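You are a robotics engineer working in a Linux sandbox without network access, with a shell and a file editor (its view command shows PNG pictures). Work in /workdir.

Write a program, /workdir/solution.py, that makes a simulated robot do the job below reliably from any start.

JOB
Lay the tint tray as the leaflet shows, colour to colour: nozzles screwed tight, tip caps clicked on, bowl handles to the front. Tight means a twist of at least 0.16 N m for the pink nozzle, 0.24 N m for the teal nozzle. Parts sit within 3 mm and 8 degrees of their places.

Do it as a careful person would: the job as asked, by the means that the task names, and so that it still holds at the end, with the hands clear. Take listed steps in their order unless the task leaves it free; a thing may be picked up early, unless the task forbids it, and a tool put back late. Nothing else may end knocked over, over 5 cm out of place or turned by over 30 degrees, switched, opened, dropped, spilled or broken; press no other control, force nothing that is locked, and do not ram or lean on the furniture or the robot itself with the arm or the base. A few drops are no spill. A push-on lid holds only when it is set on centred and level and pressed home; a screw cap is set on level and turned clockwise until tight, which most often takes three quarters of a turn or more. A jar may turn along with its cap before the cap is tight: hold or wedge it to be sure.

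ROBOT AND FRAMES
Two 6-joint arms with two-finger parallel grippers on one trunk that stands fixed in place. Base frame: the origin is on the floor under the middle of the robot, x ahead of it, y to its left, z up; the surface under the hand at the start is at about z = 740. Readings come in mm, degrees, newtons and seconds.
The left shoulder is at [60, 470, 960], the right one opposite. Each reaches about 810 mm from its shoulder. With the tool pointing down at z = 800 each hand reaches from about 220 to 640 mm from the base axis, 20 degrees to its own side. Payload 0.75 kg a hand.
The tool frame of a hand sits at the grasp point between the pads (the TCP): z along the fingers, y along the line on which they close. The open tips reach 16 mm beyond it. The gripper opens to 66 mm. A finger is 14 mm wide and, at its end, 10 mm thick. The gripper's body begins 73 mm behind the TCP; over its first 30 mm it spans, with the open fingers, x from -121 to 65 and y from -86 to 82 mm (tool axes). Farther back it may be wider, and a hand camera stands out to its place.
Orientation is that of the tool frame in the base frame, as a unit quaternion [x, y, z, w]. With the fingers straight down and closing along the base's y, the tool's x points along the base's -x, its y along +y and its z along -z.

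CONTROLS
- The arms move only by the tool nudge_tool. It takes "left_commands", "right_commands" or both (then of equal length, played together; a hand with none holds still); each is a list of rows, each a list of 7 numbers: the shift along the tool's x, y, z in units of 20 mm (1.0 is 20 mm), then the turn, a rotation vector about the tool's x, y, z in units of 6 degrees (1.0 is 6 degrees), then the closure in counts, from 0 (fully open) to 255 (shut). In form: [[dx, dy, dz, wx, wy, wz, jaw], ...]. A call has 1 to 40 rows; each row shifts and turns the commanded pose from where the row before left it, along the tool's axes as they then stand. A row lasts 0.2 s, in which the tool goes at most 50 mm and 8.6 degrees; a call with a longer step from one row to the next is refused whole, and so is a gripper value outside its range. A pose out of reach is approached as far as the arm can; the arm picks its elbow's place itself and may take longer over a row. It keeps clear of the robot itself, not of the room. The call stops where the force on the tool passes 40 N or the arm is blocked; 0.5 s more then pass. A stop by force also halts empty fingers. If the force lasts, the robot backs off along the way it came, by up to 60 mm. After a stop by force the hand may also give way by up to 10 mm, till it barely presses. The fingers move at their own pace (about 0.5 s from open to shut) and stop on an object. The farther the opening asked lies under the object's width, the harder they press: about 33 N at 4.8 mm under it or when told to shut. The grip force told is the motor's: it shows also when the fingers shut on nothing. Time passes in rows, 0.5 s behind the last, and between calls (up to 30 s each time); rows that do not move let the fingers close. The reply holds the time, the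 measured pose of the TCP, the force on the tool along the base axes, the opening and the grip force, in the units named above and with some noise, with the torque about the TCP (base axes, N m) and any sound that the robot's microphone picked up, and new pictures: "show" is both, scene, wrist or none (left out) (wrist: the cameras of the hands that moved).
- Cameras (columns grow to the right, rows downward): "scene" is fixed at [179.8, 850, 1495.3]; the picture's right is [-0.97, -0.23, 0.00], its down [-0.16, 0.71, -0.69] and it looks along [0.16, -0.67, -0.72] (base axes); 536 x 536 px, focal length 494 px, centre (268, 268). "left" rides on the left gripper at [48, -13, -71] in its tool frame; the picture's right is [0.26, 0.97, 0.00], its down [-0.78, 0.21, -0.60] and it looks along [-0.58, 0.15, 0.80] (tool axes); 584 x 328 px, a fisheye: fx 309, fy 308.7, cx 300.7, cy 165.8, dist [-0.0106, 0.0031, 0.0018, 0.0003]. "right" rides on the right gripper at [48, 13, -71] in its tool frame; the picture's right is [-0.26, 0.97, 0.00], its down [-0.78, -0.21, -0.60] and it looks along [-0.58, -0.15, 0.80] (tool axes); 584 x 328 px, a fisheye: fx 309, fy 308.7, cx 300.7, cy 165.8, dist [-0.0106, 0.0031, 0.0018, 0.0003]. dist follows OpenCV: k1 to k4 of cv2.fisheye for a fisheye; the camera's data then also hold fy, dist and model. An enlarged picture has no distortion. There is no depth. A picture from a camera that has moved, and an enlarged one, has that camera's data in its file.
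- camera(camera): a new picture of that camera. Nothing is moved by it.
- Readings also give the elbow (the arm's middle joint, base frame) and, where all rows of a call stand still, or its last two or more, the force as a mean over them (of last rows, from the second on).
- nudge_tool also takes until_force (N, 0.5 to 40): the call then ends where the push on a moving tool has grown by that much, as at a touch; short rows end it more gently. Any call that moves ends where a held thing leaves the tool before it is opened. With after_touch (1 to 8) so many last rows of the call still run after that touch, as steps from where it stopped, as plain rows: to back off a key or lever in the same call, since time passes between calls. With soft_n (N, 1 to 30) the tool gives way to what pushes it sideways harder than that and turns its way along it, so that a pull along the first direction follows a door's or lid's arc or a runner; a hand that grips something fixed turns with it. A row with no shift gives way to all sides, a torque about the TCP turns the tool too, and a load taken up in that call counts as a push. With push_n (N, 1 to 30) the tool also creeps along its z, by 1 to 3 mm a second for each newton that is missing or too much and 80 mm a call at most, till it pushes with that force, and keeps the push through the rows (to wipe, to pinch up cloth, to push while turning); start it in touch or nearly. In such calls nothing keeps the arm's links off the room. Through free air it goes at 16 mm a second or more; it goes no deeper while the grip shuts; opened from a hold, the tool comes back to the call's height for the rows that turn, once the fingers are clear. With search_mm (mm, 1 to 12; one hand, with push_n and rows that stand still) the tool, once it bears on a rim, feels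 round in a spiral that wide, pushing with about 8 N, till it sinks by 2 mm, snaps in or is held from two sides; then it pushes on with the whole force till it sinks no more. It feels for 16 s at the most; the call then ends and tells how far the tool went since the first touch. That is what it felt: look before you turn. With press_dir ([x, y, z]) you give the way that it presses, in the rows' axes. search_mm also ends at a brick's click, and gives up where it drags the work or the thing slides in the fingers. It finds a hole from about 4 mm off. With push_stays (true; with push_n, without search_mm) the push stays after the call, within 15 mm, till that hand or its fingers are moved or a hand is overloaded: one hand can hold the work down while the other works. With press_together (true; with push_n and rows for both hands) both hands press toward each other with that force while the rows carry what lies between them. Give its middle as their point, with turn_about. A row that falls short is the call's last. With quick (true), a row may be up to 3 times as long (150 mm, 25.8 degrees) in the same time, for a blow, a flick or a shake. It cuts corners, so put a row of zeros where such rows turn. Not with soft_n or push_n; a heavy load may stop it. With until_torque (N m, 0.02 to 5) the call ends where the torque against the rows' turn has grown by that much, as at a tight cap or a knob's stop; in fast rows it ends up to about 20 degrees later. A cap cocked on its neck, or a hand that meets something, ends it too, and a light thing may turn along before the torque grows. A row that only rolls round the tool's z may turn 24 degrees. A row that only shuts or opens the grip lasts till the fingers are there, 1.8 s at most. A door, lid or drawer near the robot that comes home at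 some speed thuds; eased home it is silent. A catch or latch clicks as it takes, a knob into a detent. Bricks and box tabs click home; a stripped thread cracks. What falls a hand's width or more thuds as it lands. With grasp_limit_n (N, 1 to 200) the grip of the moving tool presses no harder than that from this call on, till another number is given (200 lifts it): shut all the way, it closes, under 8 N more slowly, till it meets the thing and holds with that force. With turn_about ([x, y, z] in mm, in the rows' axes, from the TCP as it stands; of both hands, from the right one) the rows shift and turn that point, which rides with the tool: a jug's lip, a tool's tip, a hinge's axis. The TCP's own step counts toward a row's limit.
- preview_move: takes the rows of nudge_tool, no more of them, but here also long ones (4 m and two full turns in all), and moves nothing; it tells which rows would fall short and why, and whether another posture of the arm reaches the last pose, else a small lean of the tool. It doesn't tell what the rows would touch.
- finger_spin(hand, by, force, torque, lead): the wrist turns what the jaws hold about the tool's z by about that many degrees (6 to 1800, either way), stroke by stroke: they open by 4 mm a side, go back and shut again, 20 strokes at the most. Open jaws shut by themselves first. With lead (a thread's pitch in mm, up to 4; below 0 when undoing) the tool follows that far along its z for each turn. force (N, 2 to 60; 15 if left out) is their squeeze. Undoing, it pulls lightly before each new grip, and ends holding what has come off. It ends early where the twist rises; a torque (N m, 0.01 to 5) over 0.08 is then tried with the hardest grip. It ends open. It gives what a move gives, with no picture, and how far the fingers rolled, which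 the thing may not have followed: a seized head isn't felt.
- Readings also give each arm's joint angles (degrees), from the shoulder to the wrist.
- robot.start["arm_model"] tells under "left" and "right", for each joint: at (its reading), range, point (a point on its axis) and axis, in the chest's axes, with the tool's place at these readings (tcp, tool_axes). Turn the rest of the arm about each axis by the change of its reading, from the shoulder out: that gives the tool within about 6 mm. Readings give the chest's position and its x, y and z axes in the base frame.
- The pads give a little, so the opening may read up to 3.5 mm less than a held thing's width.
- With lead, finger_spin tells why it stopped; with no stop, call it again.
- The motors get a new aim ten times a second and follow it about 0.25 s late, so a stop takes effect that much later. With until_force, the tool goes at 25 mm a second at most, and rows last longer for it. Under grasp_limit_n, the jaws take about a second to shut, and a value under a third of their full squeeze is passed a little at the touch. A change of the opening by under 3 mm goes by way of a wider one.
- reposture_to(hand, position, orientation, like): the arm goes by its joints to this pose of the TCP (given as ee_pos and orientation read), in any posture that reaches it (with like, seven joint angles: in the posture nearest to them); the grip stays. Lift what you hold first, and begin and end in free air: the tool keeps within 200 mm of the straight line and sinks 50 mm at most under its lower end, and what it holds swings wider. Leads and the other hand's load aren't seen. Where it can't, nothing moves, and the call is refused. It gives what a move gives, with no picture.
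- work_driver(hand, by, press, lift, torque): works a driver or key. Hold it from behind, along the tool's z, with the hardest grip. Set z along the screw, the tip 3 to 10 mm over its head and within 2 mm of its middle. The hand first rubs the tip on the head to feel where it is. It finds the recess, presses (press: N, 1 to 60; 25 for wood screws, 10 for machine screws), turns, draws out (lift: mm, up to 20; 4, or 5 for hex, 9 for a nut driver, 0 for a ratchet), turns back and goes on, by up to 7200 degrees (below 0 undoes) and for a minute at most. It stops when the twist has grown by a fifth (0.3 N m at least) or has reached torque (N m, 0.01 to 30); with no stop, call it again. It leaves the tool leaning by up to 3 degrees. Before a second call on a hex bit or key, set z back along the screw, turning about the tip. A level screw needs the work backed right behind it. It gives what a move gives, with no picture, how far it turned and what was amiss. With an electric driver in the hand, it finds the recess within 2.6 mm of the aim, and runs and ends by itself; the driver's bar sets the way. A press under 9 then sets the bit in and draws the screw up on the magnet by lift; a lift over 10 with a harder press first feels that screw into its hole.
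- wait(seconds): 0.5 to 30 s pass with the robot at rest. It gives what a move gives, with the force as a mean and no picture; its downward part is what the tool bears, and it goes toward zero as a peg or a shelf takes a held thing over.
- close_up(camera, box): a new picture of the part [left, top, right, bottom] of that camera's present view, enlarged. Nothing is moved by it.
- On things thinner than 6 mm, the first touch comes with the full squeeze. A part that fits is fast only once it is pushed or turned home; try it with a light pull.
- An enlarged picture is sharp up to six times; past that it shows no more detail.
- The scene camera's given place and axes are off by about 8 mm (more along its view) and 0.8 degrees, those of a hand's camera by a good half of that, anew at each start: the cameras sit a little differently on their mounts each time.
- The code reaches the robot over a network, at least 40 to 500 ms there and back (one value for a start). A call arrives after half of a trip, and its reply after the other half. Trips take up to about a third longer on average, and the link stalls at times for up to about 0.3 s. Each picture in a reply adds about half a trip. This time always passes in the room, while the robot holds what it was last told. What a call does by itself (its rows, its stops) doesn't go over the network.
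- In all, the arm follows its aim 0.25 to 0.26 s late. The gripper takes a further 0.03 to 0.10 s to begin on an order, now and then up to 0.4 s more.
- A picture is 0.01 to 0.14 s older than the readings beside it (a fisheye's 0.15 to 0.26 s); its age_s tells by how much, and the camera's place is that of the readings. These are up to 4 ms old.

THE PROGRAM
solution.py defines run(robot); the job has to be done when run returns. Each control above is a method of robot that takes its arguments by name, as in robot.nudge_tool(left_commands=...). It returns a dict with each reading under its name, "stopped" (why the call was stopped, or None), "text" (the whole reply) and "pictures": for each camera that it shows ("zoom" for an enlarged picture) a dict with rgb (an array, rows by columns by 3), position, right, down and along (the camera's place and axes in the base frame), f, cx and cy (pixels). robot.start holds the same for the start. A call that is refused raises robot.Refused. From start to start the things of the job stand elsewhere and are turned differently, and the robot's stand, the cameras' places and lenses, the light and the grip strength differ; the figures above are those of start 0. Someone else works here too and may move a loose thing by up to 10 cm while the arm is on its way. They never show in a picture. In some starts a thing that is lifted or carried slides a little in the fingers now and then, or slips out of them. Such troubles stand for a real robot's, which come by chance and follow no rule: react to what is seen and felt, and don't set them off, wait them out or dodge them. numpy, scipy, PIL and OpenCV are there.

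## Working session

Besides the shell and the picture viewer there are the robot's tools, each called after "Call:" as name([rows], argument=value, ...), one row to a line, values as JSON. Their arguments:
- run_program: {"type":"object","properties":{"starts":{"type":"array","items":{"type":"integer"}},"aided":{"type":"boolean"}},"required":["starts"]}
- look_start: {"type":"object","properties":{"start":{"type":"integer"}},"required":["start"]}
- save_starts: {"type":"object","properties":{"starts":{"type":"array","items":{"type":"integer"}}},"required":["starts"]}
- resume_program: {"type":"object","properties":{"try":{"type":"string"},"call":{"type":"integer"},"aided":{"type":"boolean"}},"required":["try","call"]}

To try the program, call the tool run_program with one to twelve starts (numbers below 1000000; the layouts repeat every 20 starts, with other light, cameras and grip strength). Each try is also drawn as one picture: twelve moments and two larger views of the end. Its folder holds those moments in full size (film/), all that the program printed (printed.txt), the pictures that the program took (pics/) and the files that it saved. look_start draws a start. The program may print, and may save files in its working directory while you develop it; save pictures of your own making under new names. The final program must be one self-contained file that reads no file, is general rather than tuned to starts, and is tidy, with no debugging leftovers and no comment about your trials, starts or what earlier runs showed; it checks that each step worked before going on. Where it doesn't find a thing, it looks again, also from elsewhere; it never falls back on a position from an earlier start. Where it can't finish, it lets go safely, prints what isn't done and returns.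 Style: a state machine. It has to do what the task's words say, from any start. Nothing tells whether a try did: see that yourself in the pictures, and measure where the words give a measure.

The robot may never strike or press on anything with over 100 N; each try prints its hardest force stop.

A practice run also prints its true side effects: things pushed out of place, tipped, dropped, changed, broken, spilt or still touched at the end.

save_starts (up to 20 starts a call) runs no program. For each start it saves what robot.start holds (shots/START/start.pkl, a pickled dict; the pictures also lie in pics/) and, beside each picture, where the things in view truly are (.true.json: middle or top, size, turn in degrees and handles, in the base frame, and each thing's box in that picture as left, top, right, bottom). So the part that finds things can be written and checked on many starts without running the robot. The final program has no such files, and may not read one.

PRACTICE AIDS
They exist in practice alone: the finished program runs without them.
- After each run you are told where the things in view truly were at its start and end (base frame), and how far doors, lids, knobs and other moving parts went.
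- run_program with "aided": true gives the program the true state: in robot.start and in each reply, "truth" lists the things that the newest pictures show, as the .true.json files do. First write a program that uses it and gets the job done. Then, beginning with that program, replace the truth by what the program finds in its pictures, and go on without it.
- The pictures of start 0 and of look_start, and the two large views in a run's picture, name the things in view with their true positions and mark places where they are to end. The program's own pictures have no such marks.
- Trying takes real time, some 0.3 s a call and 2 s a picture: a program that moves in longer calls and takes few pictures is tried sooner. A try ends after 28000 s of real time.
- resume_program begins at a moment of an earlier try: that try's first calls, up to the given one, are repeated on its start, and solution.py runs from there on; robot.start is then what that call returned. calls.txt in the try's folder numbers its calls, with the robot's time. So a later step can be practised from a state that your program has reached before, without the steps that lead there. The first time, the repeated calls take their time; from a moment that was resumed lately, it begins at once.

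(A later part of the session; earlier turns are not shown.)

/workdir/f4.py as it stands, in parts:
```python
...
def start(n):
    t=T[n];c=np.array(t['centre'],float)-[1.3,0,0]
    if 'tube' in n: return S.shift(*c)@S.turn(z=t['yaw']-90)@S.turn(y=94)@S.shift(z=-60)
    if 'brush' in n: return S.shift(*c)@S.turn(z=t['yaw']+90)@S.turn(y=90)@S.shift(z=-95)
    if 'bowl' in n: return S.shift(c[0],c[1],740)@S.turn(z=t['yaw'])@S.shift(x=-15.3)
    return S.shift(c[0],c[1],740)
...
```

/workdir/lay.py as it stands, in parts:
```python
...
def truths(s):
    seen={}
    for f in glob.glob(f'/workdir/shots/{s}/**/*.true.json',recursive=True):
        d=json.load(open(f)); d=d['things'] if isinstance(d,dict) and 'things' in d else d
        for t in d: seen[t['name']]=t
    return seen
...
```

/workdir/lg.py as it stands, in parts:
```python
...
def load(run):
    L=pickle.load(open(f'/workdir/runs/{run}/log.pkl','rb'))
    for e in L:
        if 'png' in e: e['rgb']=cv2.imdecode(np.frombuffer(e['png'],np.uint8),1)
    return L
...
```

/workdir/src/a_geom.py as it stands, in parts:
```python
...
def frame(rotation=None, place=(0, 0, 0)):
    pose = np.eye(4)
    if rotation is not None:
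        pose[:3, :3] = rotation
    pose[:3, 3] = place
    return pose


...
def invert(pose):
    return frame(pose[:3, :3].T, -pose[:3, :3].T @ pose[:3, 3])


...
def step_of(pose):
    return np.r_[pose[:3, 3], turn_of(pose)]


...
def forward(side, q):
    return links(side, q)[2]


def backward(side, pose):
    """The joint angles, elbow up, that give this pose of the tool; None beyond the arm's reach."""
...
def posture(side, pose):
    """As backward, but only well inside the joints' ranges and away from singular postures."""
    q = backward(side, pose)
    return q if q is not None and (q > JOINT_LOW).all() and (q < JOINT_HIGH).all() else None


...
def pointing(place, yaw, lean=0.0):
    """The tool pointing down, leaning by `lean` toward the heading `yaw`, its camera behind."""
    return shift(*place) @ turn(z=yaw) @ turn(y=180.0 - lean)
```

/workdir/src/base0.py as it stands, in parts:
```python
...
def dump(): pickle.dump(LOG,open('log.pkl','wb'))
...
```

```bash
cd /workdir && cat src/e_room.py src/f_plan.py p1.py lay.py
```

```text
# ---------------------------------------------------------------- the room, and keeping clear of it

OPEN = 66.0
BACK_OFF = 45.0


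class Solids:
    """Convex pieces, each grown by its margin, for quick tests against many points."""

    def __init__(self, pieces, margins, pose=np.eye(4)):
        faces = [piece.faces @ invert(pose) - [0, 0, 0, margin] for piece, margin in zip(pieces, margins)]
        self.starts = np.cumsum([0] + [len(some) for some in faces[:-1]])
        self.faces = np.concatenate(faces).astype(np.float32)
        skins = [np.r_[piece.skin(24.0), piece.points[::max(1, len(piece.points) // 16)]] for piece in pieces]
        self.points = carry(pose, np.concatenate(skins))
        self.margins = np.repeat(margins, [len(skin) for skin in skins])

    def distance(self, points):
        if not len(points):
            return 99.0
        return float(np.maximum.reduceat(self.faces[:, :3] @ points.T.astype(np.float32) + self.faces[:, 3:], self.starts).min())


@functools.lru_cache(maxsize=None)
def hand_solids(side, gap):
    return Solids(hand_shape(side, gap), [0.0, 0.0, 4.0, 4.0, 4.0, 4.0])


def arm_balls(side, q):
    """The tool's pose, and the centres and radii of balls that fill the upper arm and the forearm."""
    elbow, wrist, pose = links(side, q)
    t = np.linspace(0, 1, 11)[:, None]
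    centres = np.r_[SHOULDER[side] + (elbow - SHOULDER[side]) * t[2:], elbow + (wrist - elbow) * t]
    return pose, centres, np.r_[np.full(9, 48.0), np.linspace(42, 34, 11)]


class Room:
    """The furniture, the things on the table and the arms."""

    def __init__(self):
        self.tray = Thing("tray", tray_shape() + TRAY_RIM)
        self.rest = Thing("brush rest", rest_shape())
        self.parts = [Thing("%s %s" % (name, kind.name), kind.shape(colour), kind, colour)
                      for kind in (BOTTLE, NOZZLE, CAP, TUBE, BRUSH, BOWL) for name, colour in (("pink", PINK), ("teal", TEAL))]
        self.corner = None
        self.arms = []

    def part(self, kind, colour):
        return next(part for part in self.parts if part.kind is kind and part.colour == colour)

    def things(self):
        return [thing for thing in [self.tray, self.rest] + self.parts if thing.pose is not None]

    def base_of(self, part):
        """The thing that carries the part once it is in its place."""
        below = {NOZZLE: BOTTLE, CAP: NOZZLE}.get(part.kind)
        return self.part(below, part.colour) if below else self.tray

    def seat_of(self, part, base=None):
        """The part's pose in its place, but for its spin."""
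        base = self.base_of(part).pose if base is None else base
        if part.kind.name in SOCKETS:
            x, y = SOCKETS[part.kind.name][:2]
            return base @ shift(x, y * part.colour, FLOOR)
        return base @ shift(z=NOZZLE_SEAT if part.kind is NOZZLE else CAP_SEAT)

    def boxes(self):
        """The furniture as boxes: the way into each one's frame, and its half sizes."""
        x, y = self.corner
        reach = max([self.tray.pose[0, 3] + 245] + [thing.points()[:, 0].max() + 10 for thing in self.things() if thing.grip is None])
        spans = [((-300, 172), (-640, 640), (820, 882)), ((x, x + 700), (y, y + 2000), (600, TABLE)),
                 ((x + 85, x + 430), (y - 900, y - 37), (0, 1345)), ((x + 68, x + 430), (y - 900, y - 20), (1295, 1345))]
        boxes = [(shift(*-np.mean(span, axis=1)), np.ptp(span, axis=1) / 2) for span in spans]
        leaflet = shift(reach, y + 700, TABLE) @ turn(y=34) @ shift(50, 0, 165)
        return boxes + [(invert(leaflet), np.array([50, 600, 165])), (invert(self.tray.pose), np.array([100, 165, FLOOR]))]

    def space(self, arm, without=(), alone=False):
        return Space(self, arm, without, alone)


class Space:
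    """The room as it stands now, as one arm has to reckon with it."""

    def __init__(self, room, arm, without, alone):
        self.side = arm.side
        self.cloud = np.concatenate([thing.points() for thing in room.things() if thing.grip is None and thing not in without])
        boxes = room.boxes()
        self.turns = np.concatenate([into[:3, :3] for into, _ in boxes])
        self.shifts = np.concatenate([into[:3, 3] for into, _ in boxes])[:, None]
        self.halves = np.concatenate([half for _, half in boxes])[:, None]
        other = next(one for one in room.arms if one is not arm)
        pose, centres, radii = arm_balls(other.side, other.home if alone else other.q)
        hand = carry(pose, hand_solids(other.side, OPEN).points[::4])
        self.other, self.other_radii = np.r_[centres, hand], np.r_[radii, np.full(len(hand), 15.0)] + 25.0

    def off_furniture(self, points):
        beyond = (np.abs(self.turns @ points.T + self.shifts) - self.halves).reshape(-1, 3, len(points))
        return (np.sqrt((np.maximum(beyond, 0) ** 2).sum(axis=1)) + np.minimum(beyond.max(axis=1), 0)).min(axis=0)

    def clearance(self, q, gap, load=None):
        """How far the arm, and the solids `load` in its hand, keep from everything, beyond their margins."""
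        pose, centres, radii = arm_balls(self.side, q)
        least = 99.0
        for solids in [hand_solids(self.side, float(round(gap)))] + ([load] if load else []):
            points = carry(pose, solids.points)
            centres, radii = np.r_[centres, points], np.r_[radii, solids.margins]
            near = ((self.cloud > points.min(axis=0) - 30) & (self.cloud < points.max(axis=0) + 30)).all(axis=1)
            least = min(least, solids.distance(carry(invert(pose), self.cloud[near])))
        least = min(least, (self.off_furniture(centres) - radii).min())
        if least < 0:
            return least
        if centres[:20, 2].min() < TABLE + 260:
            least = min(least, (cdist(centres[9:20], self.cloud[::4]).min(axis=1) - radii[9:20]).min())
        few = np.r_[0:20, 20:len(centres):4]
        return min(least, (cdist(centres[few], self.other) - radii[few, None] - self.other_radii).min())


# ---------------------------------------------------------------- planning


def strain(q):
    """How ill a posture suits fine work: a stretched elbow, a straight wrist, a joint near its end."""
    room = np.minimum(q - JOINT_LOW, JOINT_HIGH - q)
    return float((np.maximum(0, 1 - room / [10, 8, 25, 40, 25, 15]) ** 2) @ [1, 1, 1.5, 1, 1.5, 1] + abs(q[3]) / 200)


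def opening(grip):
    return min(OPEN, grip.width + 16.0)


def reach_cost(space, pose, gap, lift):
    """The cost of coming to this pose along the fingers and of leaving it upward; None where that can't be done."""
    postures = [posture(space.side, pose)]
    if postures[0] is None:
        return None
    postures += [posture(space.side, other) for other in (pose @ shift(z=-BACK_OFF), shift(z=lift) @ pose)]
    if any(q is None or np.abs(q - postures[0]).max() > 45 for q in postures):
        return None
    cost = max(strain(q) for q in postures)
    for q, wanted in zip(postures, (8.0, 15.0, 15.0)):
        clear = space.clearance(q, gap)
        if clear < 0:
            return None
        cost += max(0.0, 1 - clear / wanted) ** 2
    return cost


class Station:
    """A pose that a part has or may be given, and the holds that reach it there.

    A hold is (arm, grip, angle); `holds` gives each one's cost and the spin that the part then gets.
    """

    def __init__(self, room, part, pose, spins=(0,), socketed=False, arms=None, grips=None):
        self.pose, self.socketed, self.holds = pose, socketed, {}
        self.lift = (part.kind.sink if socketed else 10.0) + 22.0
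        for arm in arms or room.arms:
            space = room.space(arm, without=[part] + ([room.base_of(part)] if part.kind in (NOZZLE, CAP) and socketed else []), alone=True)
            for grip in grips or part.kind.grips:
                costs = {}
                for angle in {(angle + spin) % 360 for angle in grip.angles for spin in spins}:
                    tool = pose @ turn(z=angle) @ grip.pose
                    cost = reach_cost(space, tool, opening(grip), self.lift)
                    if cost is not None:
                        costs[angle] = cost + (2.0 * tool[2, 1]) ** 2
                for angle in grip.angles:
                    ways = [(costs[(angle + spin) % 360], spin) for spin in spins if (angle + spin) % 360 in costs]
                    if ways:
                        self.holds[arm, grip, angle] = min(ways)


class Leg:
    """One carrying of a part, with one hold, from station to station."""

    def __init__(self, start, end, hold):
        self.start, self.end = start, end
        self.arm, self.grip, self.angle = hold
        cost, self.spin = end.holds[hold]
        self.cost = 1.5 + self.grip.cost + start.holds[hold][0] + cost


def best_leg(start, end, barred=()):
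    legs = [Leg(start, end, hold) for hold in start.holds if hold in end.holds and hold not in barred]
    return min(legs, key=lambda leg: leg.cost, default=None)


def free_spots(room, part, arms):
    """Poses in which the part could be put down for a moment, the handiest for these arms first."""
    tray, found, chosen = room.tray.pose, [], []
    near = cKDTree(np.concatenate([thing.points()[:, :2] for thing in room.things() if thing is not part]))
    rest = part.kind.rests[-1 if part.kind is BRUSH else 0]
    for x, y, yaw in itertools.product(range(-110, 230, 15), range(-330, 460, 15), range(0, 360, 45) if part.kind in (TUBE, BRUSH, BOWL) else (0,)):
        pose = tray @ shift(x, y, FLOOR if abs(x) < 100 and abs(y) < 165 else 0.0) @ turn(z=yaw) @ rest
        points = carry(pose, part.skin[::11])[:, :2]
        gap = near.query(points)[0].min()
        if gap > 8 and (points > room.corner + 25).all():
            far = [norm(points.mean(axis=0) - SHOULDER[arm.side][:2]) for arm in arms]
            found.append((max(np.abs(np.subtract(far, 430)).max(), 60) - 3 * min(gap, 40), pose))
    for _, pose in sorted(found, key=lambda spot: spot[0]):
        middle = carry(pose, part.middle)
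        if all(norm(middle - carry(other, part.middle)) > 50 or norm(pose[:3, :3] - other[:3, :3]) > 0.5 for other in chosen):
            chosen.append(pose)
            yield pose


def plan_carrying(room, part, barred=()):
    """The legs of the cheapest way to bring the part to its place, with regrips where one hold won't do."""
    kind, seat = part.kind, room.seat_of(part)
    here = Station(room, part, part.pose, socketed=part.seated)
    goal = Station(room, part, seat, kind.spins, socketed=True)
    unturned = Station(room, part, seat, ALL_ROUND, socketed=True) if kind in (TUBE, BRUSH) else None

    @functools.lru_cache(maxsize=None)
    def turning(spin):
        return best_leg(Station(room, part, seat @ turn(z=spin), socketed=True), goal)

    def finish(start, barred=()):
        ways = [[best_leg(start, goal, barred)]]
        if unturned and not start.socketed:
            legs = [Leg(start, unturned, hold) for hold in start.holds if hold in unturned.holds and hold not in barred]
            ways += [[leg, turning(leg.spin % 180)] for leg in sorted(legs, key=lambda leg: leg.cost)[:3]]
        return [way for way in ways if all(way)]

    def cost(way):
        return sum(leg.cost for leg in way) + (0 if way[-1].end is goal else 20)

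    ways = finish(here, barred)
    if here.holds and goal.holds and not part.seated:
        arms = {min(station.holds, key=station.holds.get)[0] for station in (here, goal)}
        for count, pose in enumerate(itertools.islice(free_spots(room, part, arms), 48)):
            if ways and min(map(cost, ways)) < 6.0 + count / 2:
                break
            spot = Station(room, part, pose, ALL_ROUND if kind in (BOTTLE, NOZZLE, CAP) else (0,))
            first = best_leg(here, spot, barred)
            if first:
                ways += [[first] + way for way in finish(spot) + [[]]]
    return min(ways, key=cost, default=None)


import sys,time,numpy as np,lib0 as S
from lay import *
class A:
    def __init__(s,side,h): s.side=side;s.home=s.q=h
import os,dbg
WHY=os.environ.get('WHY','').split(',')
for st in map(int,sys.argv[1:]):
    T=truths(st);room=S.Room();room.tray.pose=tpose(S,'tray',T['tint tray']);tr=room.tray.pose[:2,3]
    room.corner=np.array([180+50*np.round((tr[0]-322)/50),np.round((tr[1]-5)/50)*50-370])
    room.arms=[A('left',S.posture('left',S.pointing([200,640,1080],0))),A('right',S.posture('right',S.pointing([60,-190,1080],90)))]
    if 'brush rest' in T: room.rest.pose=tpose(S,'rest',T['brush rest'])
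    for p in room.parts:
        if tname(p) in T: p.pose=tpose(S,tname(p),T[tname(p)])
    print('START',st,tr)
    for p in room.parts:
        if p.pose is not None and p.name in WHY:
            print(p.name,'here',S.carry(p.pose,p.middle).round());dbg.station(S,room,p,p.pose);os.environ.get('GOAL') and dbg.station(S,room,p,room.seat_of(p),p.kind.spins,True)
        elif p.pose is not None and WHY==['']:
            t=time.time();w=S.plan_carrying(room,p)
            print('  %-13s'%p.name,None if w is None else ' | '.join('%s g%d lean%3.0f>%3.0f c%.1f%s'%(l.arm.side[0],p.kind.grips.index(l.grip),S.angle_between((l.start.pose@S.turn(z=l.angle)@l.grip.pose)[:3,2],-S.UP),S.angle_between((l.end.pose@S.turn(z=l.angle)@l.grip.pose)[:3,2],-S.UP),l.cost,'' if l.end.socketed else ' @%d,%d'%tuple(S.carry(S.invert(room.tray.pose)@l.end.pose,p.middle)[:2])) for l in w),'%.0fs'%(time.time()-t),'' if w and w[-1].end.socketed else 'FAIL',flush=True)
        p.pose=room.seat_of(p)@S.turn(z=p.kind.spins[0]);p.seated=True
import json,glob,numpy as np
def truths(s):
    seen={}
    for f in glob.glob(f'/workdir/shots/{s}/**/*.true.json',recursive=True):
        d=json.load(open(f)); d=d['things'] if isinstance(d,dict) and 'things' in d else d
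        for t in d: seen[t['name']]=t
    return seen
NAMES={'bottle':'banded bottle','tube':'tint tube','brush':'colour brush','bowl':'colour bowl','nozzle':'nozzle','tip cap':'tip cap'}
def tname(p): return p.name[:5]+NAMES[p.kind.name]
def tpose(S,n,t):
    c=np.array(t['centre'],float)
    if 'tube' in n: return S.shift(*c)@S.turn(z=t['yaw']-90)@S.turn(y=95)@S.shift(z=-60)
    if 'colour brush' in n: return S.shift(c[0],c[1],753.5)@S.turn(z=t['yaw']+(90 if 'pink' in n else -90))@S.turn(y=90)@S.shift(z=-95)
    if 'bowl' in n: return S.shift(c[0],c[1],740)@S.turn(z=t['yaw'])@S.shift(x=-14.5)
    if 'tray' in n or 'rest' in n: return S.shift(c[0],c[1],740)@S.turn(z=t['yaw']+90)
    return S.shift(c[0],c[1],740)
```

```bash
cd /workdir && cat src/d_arm.py src/c_shapes0.py exp/e5.py exp/common.py lg.py; ls exp
```

```text
# ---------------------------------------------------------------- the arms

OPEN = 66.0
#                             waist, shoulder, elbow, forearm, wrist, roll
LAG_RISING = np.array([-0.22, 0.40, -0.45, -0.17, -0.15, -0.2])
LAG_FALLING = np.array([0.20, 2.40, 0.55, 0.20, 0.35, 0.2])
LAG_LIMIT = np.array([0.5, 1.6, 1.0, 0.5, 0.6, 0.5])
EFFORT = np.array([0.5, 1.2, 0.8, 0.4, 0.4, 0.2])


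class Trouble(Exception):
    """A step did not work out as it should."""


class Arm:
    """One arm. Poses and joint angles are true ones: the readings plus the calibrated offsets.

    A joint comes to rest a `lag` off its command, which depends on the way it came. The lags are
    learnt from the moves through free air and are added to the commands in advance.
    """

    def __init__(self, robot, side):
        self.robot, self.side = robot, side
        self.lens = View(robot.start["pictures"][side])
        self.offset = np.zeros(6)
        self.lag = np.array([LAG_RISING, LAG_FALLING])
        self.sightings = []
        self.jaw = 0
        self.read(robot.start)
        self.given_mount = invert(self.reading) @ self.lens.given
        self.mount = self.given_mount
        self.command = self.reading

    def read(self, reply):
        side = self.side
        self.reply = reply
        self.reading = frame(Rotation.from_quat(reply[side + "_orientation"]).as_matrix(), reply[side + "_ee_pos"])
        self.angles = self._angles_of(self.reading)
        self.gap = reply[side + "_finger_gap"]
        self.torque = np.array(reply[side + "_ft_torque"], float)
        if "commanded pose is now the measured" in reply["text"]:
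            self.command = self.reading

    def _angles_of(self, reading):
        q = backward(self.side, reading)
        if q is None:
            j, way = self.reply[self.side + "_joint angles"], 1 if self.side == "left" else -1
            q = np.array([-way * j[0], j[1], j[3], way * j[4], j[5], way * j[6]])
        return q

    @property
    def q(self):
        return self.angles + self.offset

    @property
    def pose(self):
        return forward(self.side, self.q)

    def take_over(self):
        """Gives the arm a command that is known exactly, where it stands."""
        goal = forward(self.side, self.angles - self.lag.mean(axis=0))
        turned = Rotation.from_matrix(goal[:3, :3]).as_quat()
        try:
            reply = self.robot.reposture_to(hand=self.side, position=goal[:3, 3].tolist(), orientation=turned.tolist())
        except self.robot.Refused:
            return
        self.command = goal
        self.read(reply)

    def set_jaw(self, gap):
        self.jaw = int(round(np.clip(255 * (1 - gap / OPEN), 0, 255)))

    def send(self, aims, **options):
        """Plays rows through these commanded joint angles, and stops at the first call that is stopped."""
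        rows, poses, pose = [], [], self.command
        for aim in aims:
            goal = forward(self.side, aim)
            way = step_of(invert(pose) @ goal)
            count = int(max(1, np.ceil(norm(way[:3]) / 48), np.ceil(norm(way[3:]) / 8.4)))
            for target in [blend(pose, goal, (i + 1) / count) for i in range(count)]:
                way = step_of(invert(pose) @ target)
                rows.append(np.r_[way[:3] / 20, way[3:] / 6].tolist() + [self.jaw])
                poses.append(target)
                pose = target
        for first in range(0, len(rows), 40):
            reply = self.robot.nudge_tool(**{self.side + "_commands": rows[first:first + 40]}, **options)
            self.command = poses[first:first + 40][-1]
            self.read(reply)
            if reply["stopped"]:
                raise Trouble("the %s arm was %s" % (self.side, reply["stopped"]))

    def aim(self, q, push):
        """The command for resting at q, leaning into each joint's friction by `push` (-1 to 1)."""
        middle, half = self.lag.mean(axis=0), (self.lag[1] - self.lag[0]) / 2
        return q - self.offset - middle + half * push

    def follow(self, path, free=True, extra=0.0, rest=True):
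        """Moves through the joint angles in `path`, one row each; `extra` is added to the commands."""
        path = np.array(path)
        steps = np.diff(np.r_[[self.q], path], axis=0)
        travel, push, aims = np.zeros(6), np.zeros(6), []
        for q, change in zip(path, steps):
            travel = np.where(travel * change >= 0, travel, 0.0) + change
            push = np.clip(push + change / 0.12, -1, 1)
            aims.append(self.aim(q, push) + extra)
        self.send(aims + [aims[-1]] * 2 + ([self.aim(path[-1], 0.0) + extra] if rest else []))
        if free:
            lag = self.angles - aims[-1]
            for j in np.flatnonzero(np.abs(travel) > 0.8):
                way, usual = (0, LAG_RISING) if travel[j] > 0 else (1, LAG_FALLING)
                self.lag[way, j] += 0.5 * (np.clip(lag[j], usual[j] - LAG_LIMIT[j], usual[j] + LAG_LIMIT[j]) - self.lag[way, j])
            self.lag[1] = np.maximum(self.lag[1], self.lag[0] + 0.2)

    def settle(self, goal, point=(0, 0, 0), across=0.7, along=1.5, tries=8):
        """Works the tool's `point` onto its place at the pose `goal`; returns what is left, in base axes."""
        half, drift = (self.lag[1] - self.lag[0]) / 2, np.zeros(6)
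        for attempt in range(tries + 1):
            pose = self.pose
            miss = carry(goal, point) - carry(pose, point)
            twist = turn_of(goal @ invert(pose))
            if attempt == tries or (norm(miss[:2]) < across and abs(miss[2]) < along and norm(twist) < 1.2):
                return miss
            slope = jacobian(self.side, self.q)
            slope[:3] += np.cross(np.radians(slope[3:]).T, pose[:3, :3] @ point).T
            weight = 1 / np.array([across, across, along, 1.0, 1.0, 1.0])
            change = np.linalg.lstsq(np.r_[slope * weight[:, None], np.diag(EFFORT)],
                                     np.r_[np.r_[miss, twist] * weight, np.zeros(6)], rcond=None)[0]
            before, target = self.q, self.q + change
            push = np.clip(change * 5 / half, -0.95, 0.95)
            self.send([self.aim(target, push) + drift] * 3 + [self.aim(target, 0.0) + drift])
            short = target - self.q
            stuck = (np.abs(self.q - before) < 0.3 * np.abs(change)) & (np.abs(push) > 0.5)
            drift += np.where(stuck, 0.15 * half * np.sign(change), 0.0) + 0.3 * np.clip(short, -0.5, 0.5)

    def camera_at(self, pose):
        """The hand camera's plain view as it would stand at this pose of the tool."""
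        self.lens.pose = pose @ self.mount
        return self.lens

    def look(self, points=None, margin=10):
        """An undistorted picture around these points, or of all that the camera sees."""
        lens = self.camera_at(self.pose)
        box = [0, 0, int(lens.size[0]), int(lens.size[1])] if points is None else lens.box_around(points, margin)
        view = View(self.robot.close_up(camera=self.side, box=box)["pictures"]["zoom"])
        view.angles = self.angles = self._angles_of(view.given @ invert(self.given_mount))
        view.pose = self.pose @ self.mount
        return view


def calibrate(arms, tray):
    """Fits the joints' offsets, the cameras' mounts and the tray's pose to all sightings of the tray."""
    spread = np.r_[np.tile([3, 2, 2, 5, 3, 4, 4, 4, 4, 0.3, 0.3, 0.3], len(arms)), 30, 30, 1.0, 10]

    def tray_at(x):
        return tray @ shift(*x[-4:-1]) @ turn(z=x[-1])

    def misses(x):
        found = [x / spread]
        for k, arm in enumerate(arms):
            mount = arm.given_mount @ step(x[12 * k + 6:12 * k + 12])
            for angles, seen, weight in arm.sightings:
                camera = forward(arm.side, angles + x[12 * k:12 * k + 6]) @ mount
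                found.append(weight @ step_of(invert(camera) @ tray_at(x) @ invert(seen)))
        return np.concatenate(found)

    x = least_squares(misses, np.zeros(len(spread)), loss="soft_l1", f_scale=2.0, x_scale=spread).x
    for k, arm in enumerate(arms):
        arm.offset = x[12 * k:12 * k + 6]
        arm.mount = arm.given_mount @ step(x[12 * k + 6:12 * k + 12])
    return tray_at(x), misses(x)[len(x):]


def sight_tray(arm, tray, reach):
    """Looks at the tray and keeps its pose as the hand camera sees it; tells whether it was seen well."""
    view = arm.look(carry(tray, TRAY_CORNERS))
    rough = match_roughly(view, tray, TRAY_PIECES, reach)
    fit = Fit([view], TRAY_PIECES, rough, [30, 30, 30, 10, 10, 10], about=view.pose, reaches=(14, 10, 7, 4, 3, 3))
    if fit.support < 0.5 or fit.count < 120:
        return False
    doubt = np.linalg.inv(fit.information + 1e-6 * np.eye(6)) + np.diag([0.3] * 3 + [0.06] * 3) ** 2
    arm.sightings.append((view.angles, invert(view.pose) @ fit.pose, np.linalg.cholesky(np.linalg.inv(doubt)).T))
    return True


TABLE = 740.0
class Piece:
    """A convex piece of one colour; `bore` holds the rims of a hole through it."""

    def __init__(self, colour, points, bore=(), traced=True):
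        self.colour, self.points, self.bore, self.traced = colour, np.asarray(points, float), list(bore), traced


def ring(radius, z, x=0.0, y=0.0, count=32):
    angle = np.arange(count) * 2 * np.pi / count
    return np.c_[x + radius * np.cos(angle), y + radius * np.sin(angle), np.full(count, z)]


FLOOR = 7.2
#           x, y of the pink one, outer radius, bore, mouth, height
SOCKETS = {"bottle": (62.0, 36.0, 26.9, 23.0, 24.8, 32.2),
           "tube": (66.0, 92.0, 13.4, 9.55, 11.55, 25.3),
           "brush": (60.0, 140.0, 8.9, 4.05, 6.0, 52.0),
           "bowl": (-38.0, 80.0, 41.1, 37.1, 38.85, 18.2)}
TRAY_PIECES = [Piece(colour, np.r_[ring(outer, FLOOR, x, y * colour), ring(outer, top, x, y * colour)],
                     [ring(bore, FLOOR, x, y * colour), ring(bore, top - 3, x, y * colour), ring(mouth, top, x, y * colour)])
               for x, y, outer, bore, mouth, top in SOCKETS.values() for colour in (PINK, TEAL)]
TRAY_CORNERS = np.array([[x, y, z] for x in (-82, 92) for y in (-150, 150) for z in (FLOOR, 40)])
def jpath(arm,q,rate=1.0):
    q0=arm.q;n=1
    while True:
        Q=[q0+(q-q0)*i/n for i in range(n+1)];P=[forward(arm.side,x) for x in Q]
        S=[step_of(invert(a)@b) for a,b in zip(P,P[1:])]
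        if max(norm(s[:3]) for s in S)<36*rate and max(norm(s[3:]) for s in S)<7*rate: return Q[1:]
        n+=1
BODY=np.array([[x,y,z] for x in(-121,65) for y in(-86,86) for z in(-73,-140)]+[[0,0,16],[0,0,-230]])
def safe(arm,q,tray,zmin):
    P=carry(forward(arm.side,q),BODY)
    return P[:,2].min()>zmin and P[:,1].min()>tray[1,3]-385 and P[:,0].max()<tray[0,3]+300 and ((P[:,0]>200)|(P[:,2]>920)).all()
def goto(arm,q,tray):
    ok=lambda Q:all(safe(arm,x,tray,862) for x in Q)
    Q=jpath(arm,q)
    if not ok(Q):
        arm.follow(jpath(arm,HOME[arm.side]));Q=jpath(arm,q)
    arm.follow(Q)
HOME={}
def viewpose(arm,target,dist,yaw,lean,pix=(0,-0.3)):
    R=pointing([0,0,0],yaw,lean);ray=unit(arm.mount[:3,:3]@[pix[0],pix[1],1])
    R[:3,3]=target-R[:3,:3]@(arm.mount[:3,3]+ray*dist);return R
def candidates(arm,target,tray,rng,dist,lean,n,zmin=875,pix=(0,-.3)):
    out=[]
    for i in range(6000):
        q=posture(arm.side,viewpose(arm,target,rng.uniform(*dist),rng.uniform(-180,180),rng.uniform(*lean),pix))
        if q is not None and q[2]>30 and abs(q[3])<110 and safe(arm,q,tray,zmin) and all(safe(arm,HOME[arm.side]+(q-HOME[arm.side])*t,tray,865) for t in np.linspace(.1,.9,7)): out.append(q)
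        if len(out)>=n:break
    return out
def spread(qs,n,key):
    if not qs: return []
    K=np.array([key(q) for q in qs]);ch=[0]
    while len(ch)<min(n,len(qs)): ch.append(int(np.min([np.linalg.norm(K-K[c],axis=1) for c in ch],0).argmax()))
    return sorted([qs[c] for c in ch],key=lambda q:q[5])
def run(robot):
    try: work(robot)
    finally: dump()
def work(robot):
    T=truth(robot.start);tr=T['tint tray'];tray=shift(*tr['centre'][:2],740)@turn(z=tr['yaw']+90)
    L,R=Arm(robot,'left'),Arm(robot,'right');rng=np.random.default_rng(1)
    L.take_over();R.take_over()
    HOME['left']=posture('left',pointing([330,330,1020],0));HOME['right']=posture('right',pointing([300,tray[1,3]-260,1020],0))
    L.follow(jpath(L,HOME['left']));R.follow(jpath(R,HOME['right']))
    for a in(L,R):
        for q in spread(candidates(a,tray[:3,3]+[10,0,20],tray,rng,(260,380),(-25,50),150,900),8,lambda q:q/[20,20,20,30,25,70]):
            goto(a,q,tray);print(a.side,q,a.q-q,sight_tray(a,tray,60))
        goto(a,HOME[a.side],tray)
    tray,res=calibrate([L,R],tray);print(tray[:3,3],turn_of(tray),res.reshape(-1,6).std(0))
    for a in(L,R): print(a.offset,step_of(invert(a.given_mount)@a.mount),a.lag)
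    LOG.append(dict(tag='cal',tray=tray,truth=T,mount={a.side:a.mount for a in(L,R)},given={a.side:a.given_mount for a in(L,R)}))
    def shoot(a,name,c,size,dist,n,lean=(-30,65)):
        pts=np.array(c)+np.array([[x,y,z] for x in(-1,1) for y in(-1,1) for z in(-1,1)])*np.array(size)/2
        for q in spread(candidates(a,np.array(c,float),tray,rng,dist,lean,80),n,lambda q:unit(carry(forward(a.side,q),a.mount[:3,3])-c)):
            goto(a,q,tray);m=a.settle(forward(a.side,q),tries=2);keepview(name,a.look(pts,2),tool=a.pose,side=a.side,gap=a.gap)
    for n,sz,d in(('pink banded bottle',(40,40,114),(230,300)),('teal nozzle',(30,30,50),(190,260)),('pink tip cap',(20,20,20),(190,250)),('pink tint tube',(30,120,20),(200,280))):
        shoot(R,n,T[n]['centre'],sz,d,4)
    shoot(R,'room',[300,tray[1,3]-410,900],(900,900,900),(280,400),2,(0,80))
    for g in(66,40,20,0):
        R.set_jaw(g);R.follow([R.q]*3);keepview('fingers',R.look(carry(R.pose,[[x,y,z] for x in(-10,10) for y in(-45,45) for z in(-30,20)])),tool=R.pose,side='right',gap=R.gap)
    R.set_jaw(66);goto(R,HOME['right'],tray)
    for n,sz,d in(('pink colour brush',(40,190,10),(230,300)),('teal colour bowl',(110,110,50),(220,300))):
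        shoot(L,n,T[n]['centre'],sz,d,5)
    shoot(L,'room',[160,250,880],(900,900,900),(250,400),3,(-60,60))
    shoot(L,'room',[700,250,800],(900,900,900),(350,450),2,(-60,60))
    goto(L,HOME['left'],tray)
    for yaw in(0,90,45):
        goto(R,posture('right',pointing([330,-120,1000],yaw)),tray)
        for lz,lean in((1020,45),):
            q=posture('left',viewpose(L,carry(R.pose,[0,0,-70]),380,-90,lean,(0,-.1)));print(q)
            if q is not None:
                L.follow(jpath(L,q));L.settle(forward('left',q),tries=1)
                keepview('gripper',L.look(carry(R.pose,BODY),0),tool=R.pose,gap=R.gap)
                keepview('gripper',L.look(carry(R.pose,[[x,y,z] for x in(-20,20) for y in(-60,60) for z in(-70,20)]),0),tool=R.pose,gap=R.gap)
import pickle, time
np.set_printoptions(precision=2,suppress=True,linewidth=170)
LOG=[]
def keepview(tag,v,**k):
    LOG.append(dict(tag=tag,png=cv2.imencode('.png',v.rgb)[1].tobytes(),pose=v.pose.copy(),given=v.given,f=v.focal[0],c=v.centre,**k))
def dump(): pickle.dump(LOG,open('log.pkl','wb'))
def truth(r): return {t['name']:t for t in r['truth']}
import pickle,cv2,numpy as np,sys
def load(run):
    L=pickle.load(open(f'/workdir/runs/{run}/log.pkl','rb'))
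    for e in L:
        if 'png' in e: e['rgb']=cv2.imdecode(np.frombuffer(e['png'],np.uint8),1)
    return L
def mont(ims,out,n=3,size=None,labels=None):
    ims=[i if size is None else cv2.resize(i,(size,int(size*i.shape[0]/i.shape[1])),interpolation=cv2.INTER_AREA) for i in ims]
    h=max(i.shape[0] for i in ims);w=max(i.shape[1] for i in ims)
    M=np.zeros((h*((len(ims)+n-1)//n),w*n,3),np.uint8)
    for k,i in enumerate(ims):
        i=i.copy()
        if labels: cv2.putText(i,str(labels[k]),(4,16),0,0.5,(255,255,0),1)
        M[k//n*h:k//n*h+i.shape[0],k%n*w:k%n*w+i.shape[1]]=i
    cv2.imwrite(out,M[...,::-1])
def toview(e,S):
    p=e['pose'];v=S.View(dict(rgb=e['rgb'],position=p[:3,3],right=p[:3,0],down=p[:3,1],along=p[:3,2],f=e['f'],cx=e['c'][0],cy=e['c'][1]))
    return v
def rectify(v,o,ex,ey,xr,yr,s,grid=10):
    X,Y=np.meshgrid(np.arange(xr[0],xr[1],1/s)+.5/s,np.arange(yr[1],yr[0],-1/s)-.5/s)
    P=np.array(o,float)+X[...,None]*np.array(ex)+Y[...,None]*np.array(ey)
    p=(v.project(P)-.5).astype(np.float32);im=cv2.remap(v.rgb,p[...,0],p[...,1],cv2.INTER_CUBIC)
    if grid:
        ov=im.copy()
        for x in range(int(np.ceil(xr[0]/grid))*grid,int(xr[1]),grid):
            c=int((x-xr[0])*s);cv2.line(ov,(c,0),(c,im.shape[0]),(0,0,255),1);cv2.putText(im,str(x),(c+2,im.shape[0]-4),0,.35,(0,0,255),1);cv2.putText(ov,str(x),(c+2,im.shape[0]-4),0,.35,(0,0,255),1)
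        for y in range(int(np.ceil(yr[0]/grid))*grid,int(yr[1]),grid):
            c=int((yr[1]-y)*s);cv2.line(ov,(0,c),(im.shape[1],c),(0,0,255),1);cv2.putText(im,str(y),(2,c-2),0,.35,(0,0,255),1);cv2.putText(ov,str(y),(2,c-2),0,.35,(0,0,255),1)
        im=cv2.addWeighted(im,.65,ov,.35,0)
    return im
def overlay(S,v,pose,pieces,im=None,others=(),edges=True):
    im=v.rgb.copy() if im is None else im
    for p in S.patches(v,pose,pieces):
        if p.piece.colour==0:
            for q in p.border(8)[1]: cv2.circle(im,tuple(np.floor(np.clip(q,-1e4,1e4)).astype(int)),1,(0,0,255),-1)
    pt,sp,n,c=S.outline(v,pose,pieces,others)
    if len(sp):
        off,good=S.find_edges(v,sp,n,c,3)
        for q,o,g in zip(sp,off,good): cv2.circle(im,tuple(np.floor(q).astype(int)),1,(0,255,0) if g and abs(o)<1.6 else (255,255,0) if g else (255,0,0),-1)
    return im
common.py
e1.py
e2.py
e3.py
e4.py
e5.py
```

View /workdir/start0/pics/000_scene.png

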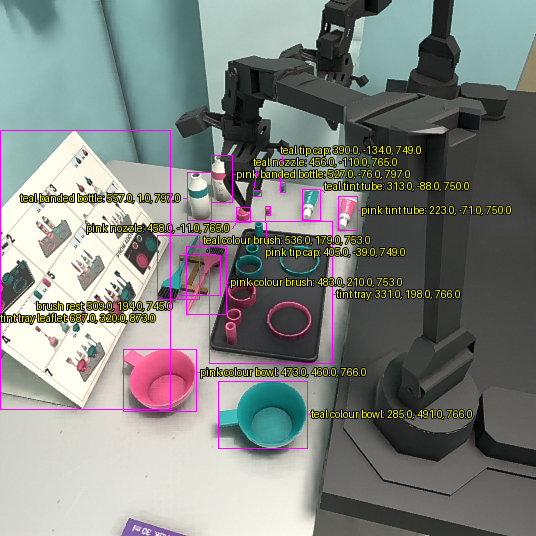

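```bash
cd /workdir && python -c "
from lay import *
for s in range(20):
    T=truths(s);tr=T['tint tray'];print(s,'tray',np.round(tr['centre'][:2]),round(tr['yaw']+90),' '.join('%s:%d,%d'%(n[0]+n.split()[-1][:3],t['centre'][0]-tr['centre'][0],t['centre'][1]-tr['centre'][1]) for n,t in sorted(T.items(),key=lambda x:x[0][5:]+x[0][:4]) if n[:4] in('pink','teal')))
"; head -c 3000 runs/008_start14/printed.txt; head -20 runs/008_start14/calls.txt | cut -c1-300
```

```text
0 tray [331. 198.] 4 pbot:196,-274 tbot:226,-197 pbow:142,262 tbow:-46,293 pbru:152,12 tbru:205,-19 pnoz:127,-209 tnoz:125,-308 ptub:-108,-269 ttub:-18,-286 pcap:74,-237 tcap:59,-332
1 tray [411. 117.] 3 pbot:265,-125 tbot:251,-272 pbow:186,322 tbow:-12,292 pbru:151,105 tbru:206,77 pnoz:164,-244 tnoz:139,-330 ptub:-63,-295 ttub:16,-254 pcap:116,-236 tcap:78,-222
2 tray [353.  56.] 2 pbot:241,-296 tbot:190,-120 pbow:185,339 tbow:-3,300 pbru:190,76 tbru:237,37 pnoz:216,-184 tnoz:150,-198 ptub:-66,-256 ttub:20,-254 pcap:111,-244 tcap:175,-248
3 tray [378.  47.] 2 pbot:203,-289 tbot:204,-150 pbow:198,191 tbow:5,307 pbru:168,16 tbru:223,-12 pnoz:175,-215 tnoz:109,-242 ptub:-95,-271 ttub:-15,-261 pcap:55,-197 tcap:44,-319
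4 tray [325. 210.] 0 pbot:257,-281 tbot:306,-141 pbow:184,281 tbow:-3,305 pbru:182,47 tbru:233,13 pnoz:174,-143 tnoz:98,-245 ptub:-83,-293 ttub:2,-252 pcap:113,-190 tcap:150,-233
5 tray [375.  60.] 0 pbot:180,-140 tbot:287,-237 pbow:131,275 tbow:-29,293 pbru:156,31 tbru:212,4 pnoz:158,-233 tnoz:106,-320 ptub:-98,-287 ttub:-4,-261 pcap:62,-260 tcap:157,-313
6 tray [364.  52.] 1 pbot:215,-191 tbot:297,-200 pbow:165,280 tbow:-24,335 pbru:155,23 tbru:205,-12 pnoz:109,-242 tnoz:138,-168 ptub:-60,-290 ttub:14,-242 pcap:-39,-193 tcap:171,-257
7 tray [472.  57.] 3 pbot:194,-129 tbot:183,-284 pbow:168,356 tbow:-8,281 pbru:167,86 tbru:223,60 pnoz:158,-200 tnoz:85,-227 ptub:-73,-268 ttub:-1,-258 pcap:45,-221 tcap:102,-274
8 tray [303. 209.] 1 pbot:175,-153 tbot:288,-199 pbow:179,260 tbow:13,311 pbru:161,37 tbru:211,0 pnoz:176,-231 tnoz:148,-323 ptub:-75,-296 ttub:0,-268 pcap:107,-247 tcap:74,-233
9 tray [334. 194.] 0 pbot:156,-172 tbot:42,-336 pbow:138,284 tbow:-41,340 pbru:146,52 tbru:200,21 pnoz:81,-201 tnoz:148,-289 ptub:-102,-244 ttub:-33,-249 pcap:37,-237 tcap:17,-273
10 tray [330. 193.] 1 pbot:305,-276 tbot:281,-66 pbow:147,255 tbow:-35,322 pbru:151,16 tbru:204,-16 pnoz:95,-216 tnoz:159,-283 ptub:-93,-250 ttub:-3,-275 pcap:131,-119 tcap:114,-295
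11 tray [377. 160.] 0 pbot:305,-253 tbot:151,-169 pbow:203,235 tbow:-19,287 pbru:190,24 tbru:246,-3 pnoz:172,-232 tnoz:177,-284 ptub:-100,-288 ttub:-16,-267 pcap:50,-206 tcap:68,-273
12 tray [399. 110.] 0 pbot:242,-221 tbot:271,-316 pbow:189,305 tbow:11,295 pbru:187,-19 tbru:236,-56 pnoz:167,-169 tnoz:144,-330 ptub:-56,-300 ttub:24,-262 pcap:75,-239 tcap:122,-234
13 tray [410.  57.] 1 pbot:208,-113 tbot:254,-313 pbow:165,257 tbow:0,294 pbru:161,61 tbru:213,28 pnoz:157,-196 tnoz:174,-309 ptub:-64,-245 ttub:20,-258 pcap:80,-195 tcap:124,-255
14 tray [420.  47.] 4 pbot:193,-283 tbot:191,-193 pbow:185,316 tbow:-31,281 pbru:157,38 tbru:214,14 pnoz:150,-125 tnoz:123,-274 ptub:-89,-260 ttub:-10,-289 pcap:30,-201 tcap:114,-204
15 tray [331. 149.] 2 pbot:274,-241 tbot:304,-74 pbow:138,302 tbow:-27,288 pbru:147,26 tbru:201,-4 pnoz:193,-177 tnoz:106,-279 ptub:-84,-259 ttub:-10,-250 pcap:151,-130 tcap:49,-317
16 tray [356.  47.] -2 pbot:204,-143 tbot:315,-210 pbow:158,256 tbow:-24,289 pbru:159,48 tbru:210,13 pnoz:180,-241 tnoz:163,-310 ptub:-66,-252 ttub:15,-262 pcap:79,-217 tcap:109,-255
17 tray [374. 156.] -4 pbot:186,-166 tbot:169,-323 pbow:187,314 tbow:35,305 pbru:174,20 tbru:230,-5 pnoz:113,-205 tnoz:188,-255 ptub:-70,-282 ttub:1,-298 pcap:58,-243 tcap:108,-256
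18 tray [375. 145.] -3 pbot:305,-289 tbot:158,-154 pbow:143,294 tbow:-35,265 pbru:148,11 tbru:203,-18 pnoz:159,-236 tnoz:74,-217 ptub:-77,-321 ttub:-5,-291 pcap:16,-204 tcap:149,-307
19 tray [313. 207.] 5 pbot:197,-142 tbot:285,-139 pbow:166,310 tbow:-22,301 pbru:176,80 tbru:229,47 pnoz:129,-217 tnoz:216,-256 ptub:-74,-256 ttub:11,-287 pcap:170,-212 tcap:100,-294
left [ -50.23   32.51   55.24   -7.66   80.28 -147.1 ] [-0.04 -0.21  0.42 -0.02 -0.36  0.05] True
left [ -12.7    57.36   31.49   37.17  106.32 -108.71] [ 0.02  0.29  0.23 -0.43 -0.11 -0.13] True
left [ -10.83    3.24  119.9    46.92   55.66 -101.91] [-0.47  0.15  0.24 -0.07 -0.55  0.19] True
left [-44.95  14.39  95.97   6.18  54.99 -21.99] [-0.07 -0.59  0.26  0.14 -0.14 -0.11] True
left [-60.85 -11.79 143.87 -52.06  13.64  64.  ] [ 0.09 -0.56  0.1   1.71  0.07 -1.49] True
left [-69.9   48.29  36.1  -20.53  97.45  93.91] [-0.23  0.08 -0.37  0.01  0.32  0.3 ] True
left [-87.51  12.53 113.94 -51.98  54.43 107.14] [-0.06  0.54 -0.12 -0.08 -0.06  0.5 ] True
left [-43.39  15.86  74.18   6.67  66.57 163.59] [ 0.13  0.3   0.04  0.16 -0.07 -0.04] True
right [  47.64   48.76   34.25  -13.71   80.81 -139.38] [ 0.01  0.96 -1.56 -0.17  0.85  0.01] True
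right [ 84.49  44.32  51.34  34.53  83.51 -90.55] [ 0.07  0.62  0.16 -0.2  -0.12 -0.06] True
right [ 71.68   1.59 127.61  54.29  22.62 -74.5 ] [-0.24 -0.94  0.23  0.19 -0.58 -0.04] True
right [55.94 25.31 79.44  0.52 58.06 -1.7 ] [ 0.13 -0.36  0.73 -0.11 -0.06 -0.01] True
right [ 44.94   4.33 121.92 -36.18  22.64  51.91] [-0.08  0.12 -0.38 -0.42  0.04  0.73] True
right [ 28.45  43.84  42.73 -26.57  92.91  88.15] [-0.26 -0.57  1.16  0.09 -0.49  0.33] True
right [ 24.34  22.48  96.74 -46.33  57.1   97.45] [ 0.09  0.2   0.32  0.28 -0.56 -0.05] True
right [ 56.16  31.73  59.09   7.15  65.53 162.62] [-0.02  0.01 -0.03 -0.05  0.14 -0.35] True
[418.45  46.88 740.03] [0.   0.   4.03] [0.74 0.89 1.14 0.85 0.58 0.79]
[ 0.24  0.1  -0.2   0.59  0.99  0.41] [-5.16 -2.88  1.07  0.55  0.08  0.08] [[-0.19  0.34 -0.08 -0.33 -0.19 -0.09]
 [ 0.05  1.73  0.84  0.29  0.15  0.17]]
[ 2.25  0.44 -0.7   5.49  0.12 -1.06] [ 0.27  2.09 -4.71  0.41 -0.27 -0.18] [[-0.14  0.07  0.22 -0.15 -0.38 -0.04]
 [ 0.11  2.01  1.09  0.18  0.04  0.26]]
[-34.53 -12.23  95.84  37.94  71.36 -59.78]
[-35.2  -12.83  97.47  37.91  70.14 -59.89]
[-35.13 -12.59  96.98  37.88  70.37 -59.79]
1 0.9 s reposture_to
2 1.7 s reposture_to
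3 4.5 s nudge_tool
4 6.2 s nudge_tool
5 13.7 s nudge_tool
6 13.8 s close_up
7 18.5 s nudge_tool
8 18.6 s close_up
9 22.2 s nudge_tool
10 22.3 s close_up
11 25.5 s nudge_tool
12 25.7 s close_up
13 29.4 s nudge_tool
14 29.5 s close_up
15 34.0 s nudge_tool
16 34.1 s close_up
17 37.5 s nudge_tool
18 37.6 s close_up
19 43.6 s nudge_tool
20 43.7 s close_up
```

```bash
cd /workdir && python -c "
import pickle
d=pickle.load(open('shots/0/start.pkl','rb'))
print(d.keys());print(d['text'][:2500])
"; cat dbg.py; ls runs/008_start14 runs/008_start14/film | head -40
```

```text
dict_keys(['stopped', 'text', 'time_s', 'left_ee_pos', 'left_orientation', 'left_contact_force', 'left_ft_torque', 'left_finger_gap', 'left_finger_force', 'left_joint angles', 'left_elbow', 'right_ee_pos', 'right_orientation', 'right_contact_force', 'right_ft_torque', 'right_finger_gap', 'right_finger_force', 'right_joint angles', 'right_elbow', 'chest position', 'chest axes', 'pictures', 'arm_model'])
time_s: 0.0
left_ee_pos: [369.0, 196.0, 987.4]
left_orientation: [0.001, 1.0, 0.004, -0.004]
left_contact_force: [0.0, -0.9, 0.7]
left_ft_torque: [-0.01, -0.02, -0.03]
left_finger_gap: 65.9
left_finger_force: 0.1
left_joint angles: [41.6, 12.0, 0.0, 88.4, 0.0, 80.4, 41.5]
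left_elbow: [149.7, 390.9, 1236.4]
right_ee_pos: [271.3, -96.5, 974.8]
right_orientation: [-0.002, 1.0, -0.005, -0.003]
right_contact_force: [0.6, -0.6, 0.3]
right_ft_torque: [0.04, -0.01, 0.0]
right_finger_gap: 66.1
right_finger_force: 0.1
right_joint angles: [60.5, 15.5, 0.0, 85.8, 0.1, 79.4, 60.2]
right_elbow: [130.6, -350.0, 1231.6]
chest position: [0.2, -0.2, 959.9]
chest axes: [[1.0, 0.0, 0.0], [0.0, 1.0, 0.0], [0.0, 0.0, 1.0]]
import numpy as np,collections
HN=['fingA','fingB','rail','wrist','cam','bracket'];BN=['platform','table','shelf','shelftop','leaflet','trayfloor']
def why(S,room,arm,q,gap,without,alone=True):
    pose,c,r=S.arm_balls(arm.side,q);out=[]
    boxes=room.boxes()
    def bd(P,k):
        b=np.abs(S.carry(boxes[k][0],P))-boxes[k][1];return np.linalg.norm(np.maximum(b,0),axis=1)+np.minimum(b.max(1),0)
    for n,pc,m in zip(HN,S.hand_shape(arm.side,gap),[0,0,4,4,4,4]):
        P=S.carry(pose,np.r_[pc.skin(24),pc.points])
        for k in range(len(boxes)): out.append((bd(P,k).min()-m,n+'-'+BN[k]))
        for t in room.things():
            if t not in without and t.grip is None: out.append((pc.distance(S.carry(S.invert(pose),t.points())).min()-m,n+'-'+t.name))
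    for k in range(len(boxes)): out.append(((bd(c,k)-r).min(),'link-'+BN[k]))
    sp=room.space(arm,without,alone)
    out.append((sp.clearance(q,gap)+.01,'other'))
    return min(out)
def station(S,room,part,pose,spins=(0,),socketed=False):
    lift=(part.kind.sink if socketed else 10)+22
    wo=[part]+([room.base_of(part)] if part.kind in(S.NOZZLE,S.CAP) and socketed else [])
    for arm in room.arms:
        for gi,g in enumerate(part.kind.grips):
            res=[]
            for a in sorted({(a+s)%360 for a in g.angles for s in spins}):
                tool=pose@S.turn(z=a)@g.pose;Q=[S.posture(arm.side,t) for t in(tool,tool@S.shift(z=-45),S.shift(z=lift)@tool)]
                if any(q is None for q in Q): continue
                w=min(why(S,room,arm,q,round(S.opening(g)),wo) for q in Q);res.append((round(w[0],1),w[1],a))
            if res: print('   ',arm.side,gi,round(S.angle_between(g.pose[:3,2],-S.UP)),len(res),[(float(a),b,c) for a,b,c in sorted(res)[::-1][:2]])
runs/008_start14:
calls.txt
film
film.png
log.pkl
pics
printed.txt
solution.py

runs/008_start14/film:
00_0s.png
01_22s.png
02_49s.png
03_73s.png
04_97s.png
05_121s.png
06_149s.png
07_185s.png
08_222s.png
09_267s.png
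10_336s.png
11_396s.png
```

```bash
cd /workdir && mkdir -p old && mv src/d_arm.py src/c_shapes0.py src/base0.py old/ && cat > exp/e6.py <<'EOF'
import pickle
np.set_printoptions(precision=2,suppress=True,linewidth=170)
def run(robot):
    LOG=[];rng=np.random.default_rng(0);side='left'
    def rd(r): return backward(side,frame(Rotation.from_quat(r[side+'_orientation']).as_matrix(),r[side+'_ee_pos']))
    q=rd(robot.start);mid=np.array([0,1.4,0.05,0,.1,0]);cmd=forward(side,q-mid)
    r=robot.reposture_to(hand=side,position=cmd[:3,3].tolist(),orientation=Rotation.from_matrix(cmd[:3,:3]).as_quat().tolist());q=rd(r)
    S=dict(cmd=cmd,q=q)
    def send(aims,tag):
        rows=[]
        for a in aims:
            g=forward(side,a);w=step_of(invert(S['cmd'])@g);rows.append(np.r_[w[:3]/20,w[3:]/6].tolist()+[0]);S['cmd']=g
        r=robot.nudge_tool(left_commands=rows);q=rd(r)
        LOG.append(dict(tag=tag,aims=np.array(aims),before=S['q'],after=q,t=r['time_s'],F=r[side+'_contact_force'],T=r[side+'_ft_torque'],stop=r['stopped']));S['q']=q
        if r['stopped']: print(r['text'])
    def go(q1):
        q0=backward(side,S['cmd']);n=int(np.abs(q1-q0).max()/2.2)+1;Q=[q0+(q1-q0)*(i+1)/n for i in range(n)]
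        for i in range(0,n,38): send(Q[i:i+38],'go')
    for k,(p,yaw,lean) in enumerate((([400,200,920],-40,0),([520,60,930],-40,35),([300,300,930],20,10))):
        q0=posture(side,pointing(p,yaw,lean));go(q0);c=q0.copy()
        half=np.array([.21,1.0,.5,.19,.25,.2])
        for way in(1,-1,1,-1):
            for i in range(9):
                c=c+way*np.maximum(half*.45,.12)*np.array([1,-1,1,1,-1,1]);send([c,c],'stair%d'%k)
            if way==1: send([c]*10,'hold%d'%k)
        for i in range(14):
            c=q0+rng.choice([-1,1],6)*(half+rng.uniform(0,.6,6));send([c]*rng.choice([1,2,4]),'jump%d'%k);send([c],'after%d'%k)
    pickle.dump(LOG,open('log.pkl','wb'))
EOF
cat src/a_geom.py exp/e6.py > solution.py
```

```text
(no output)
```

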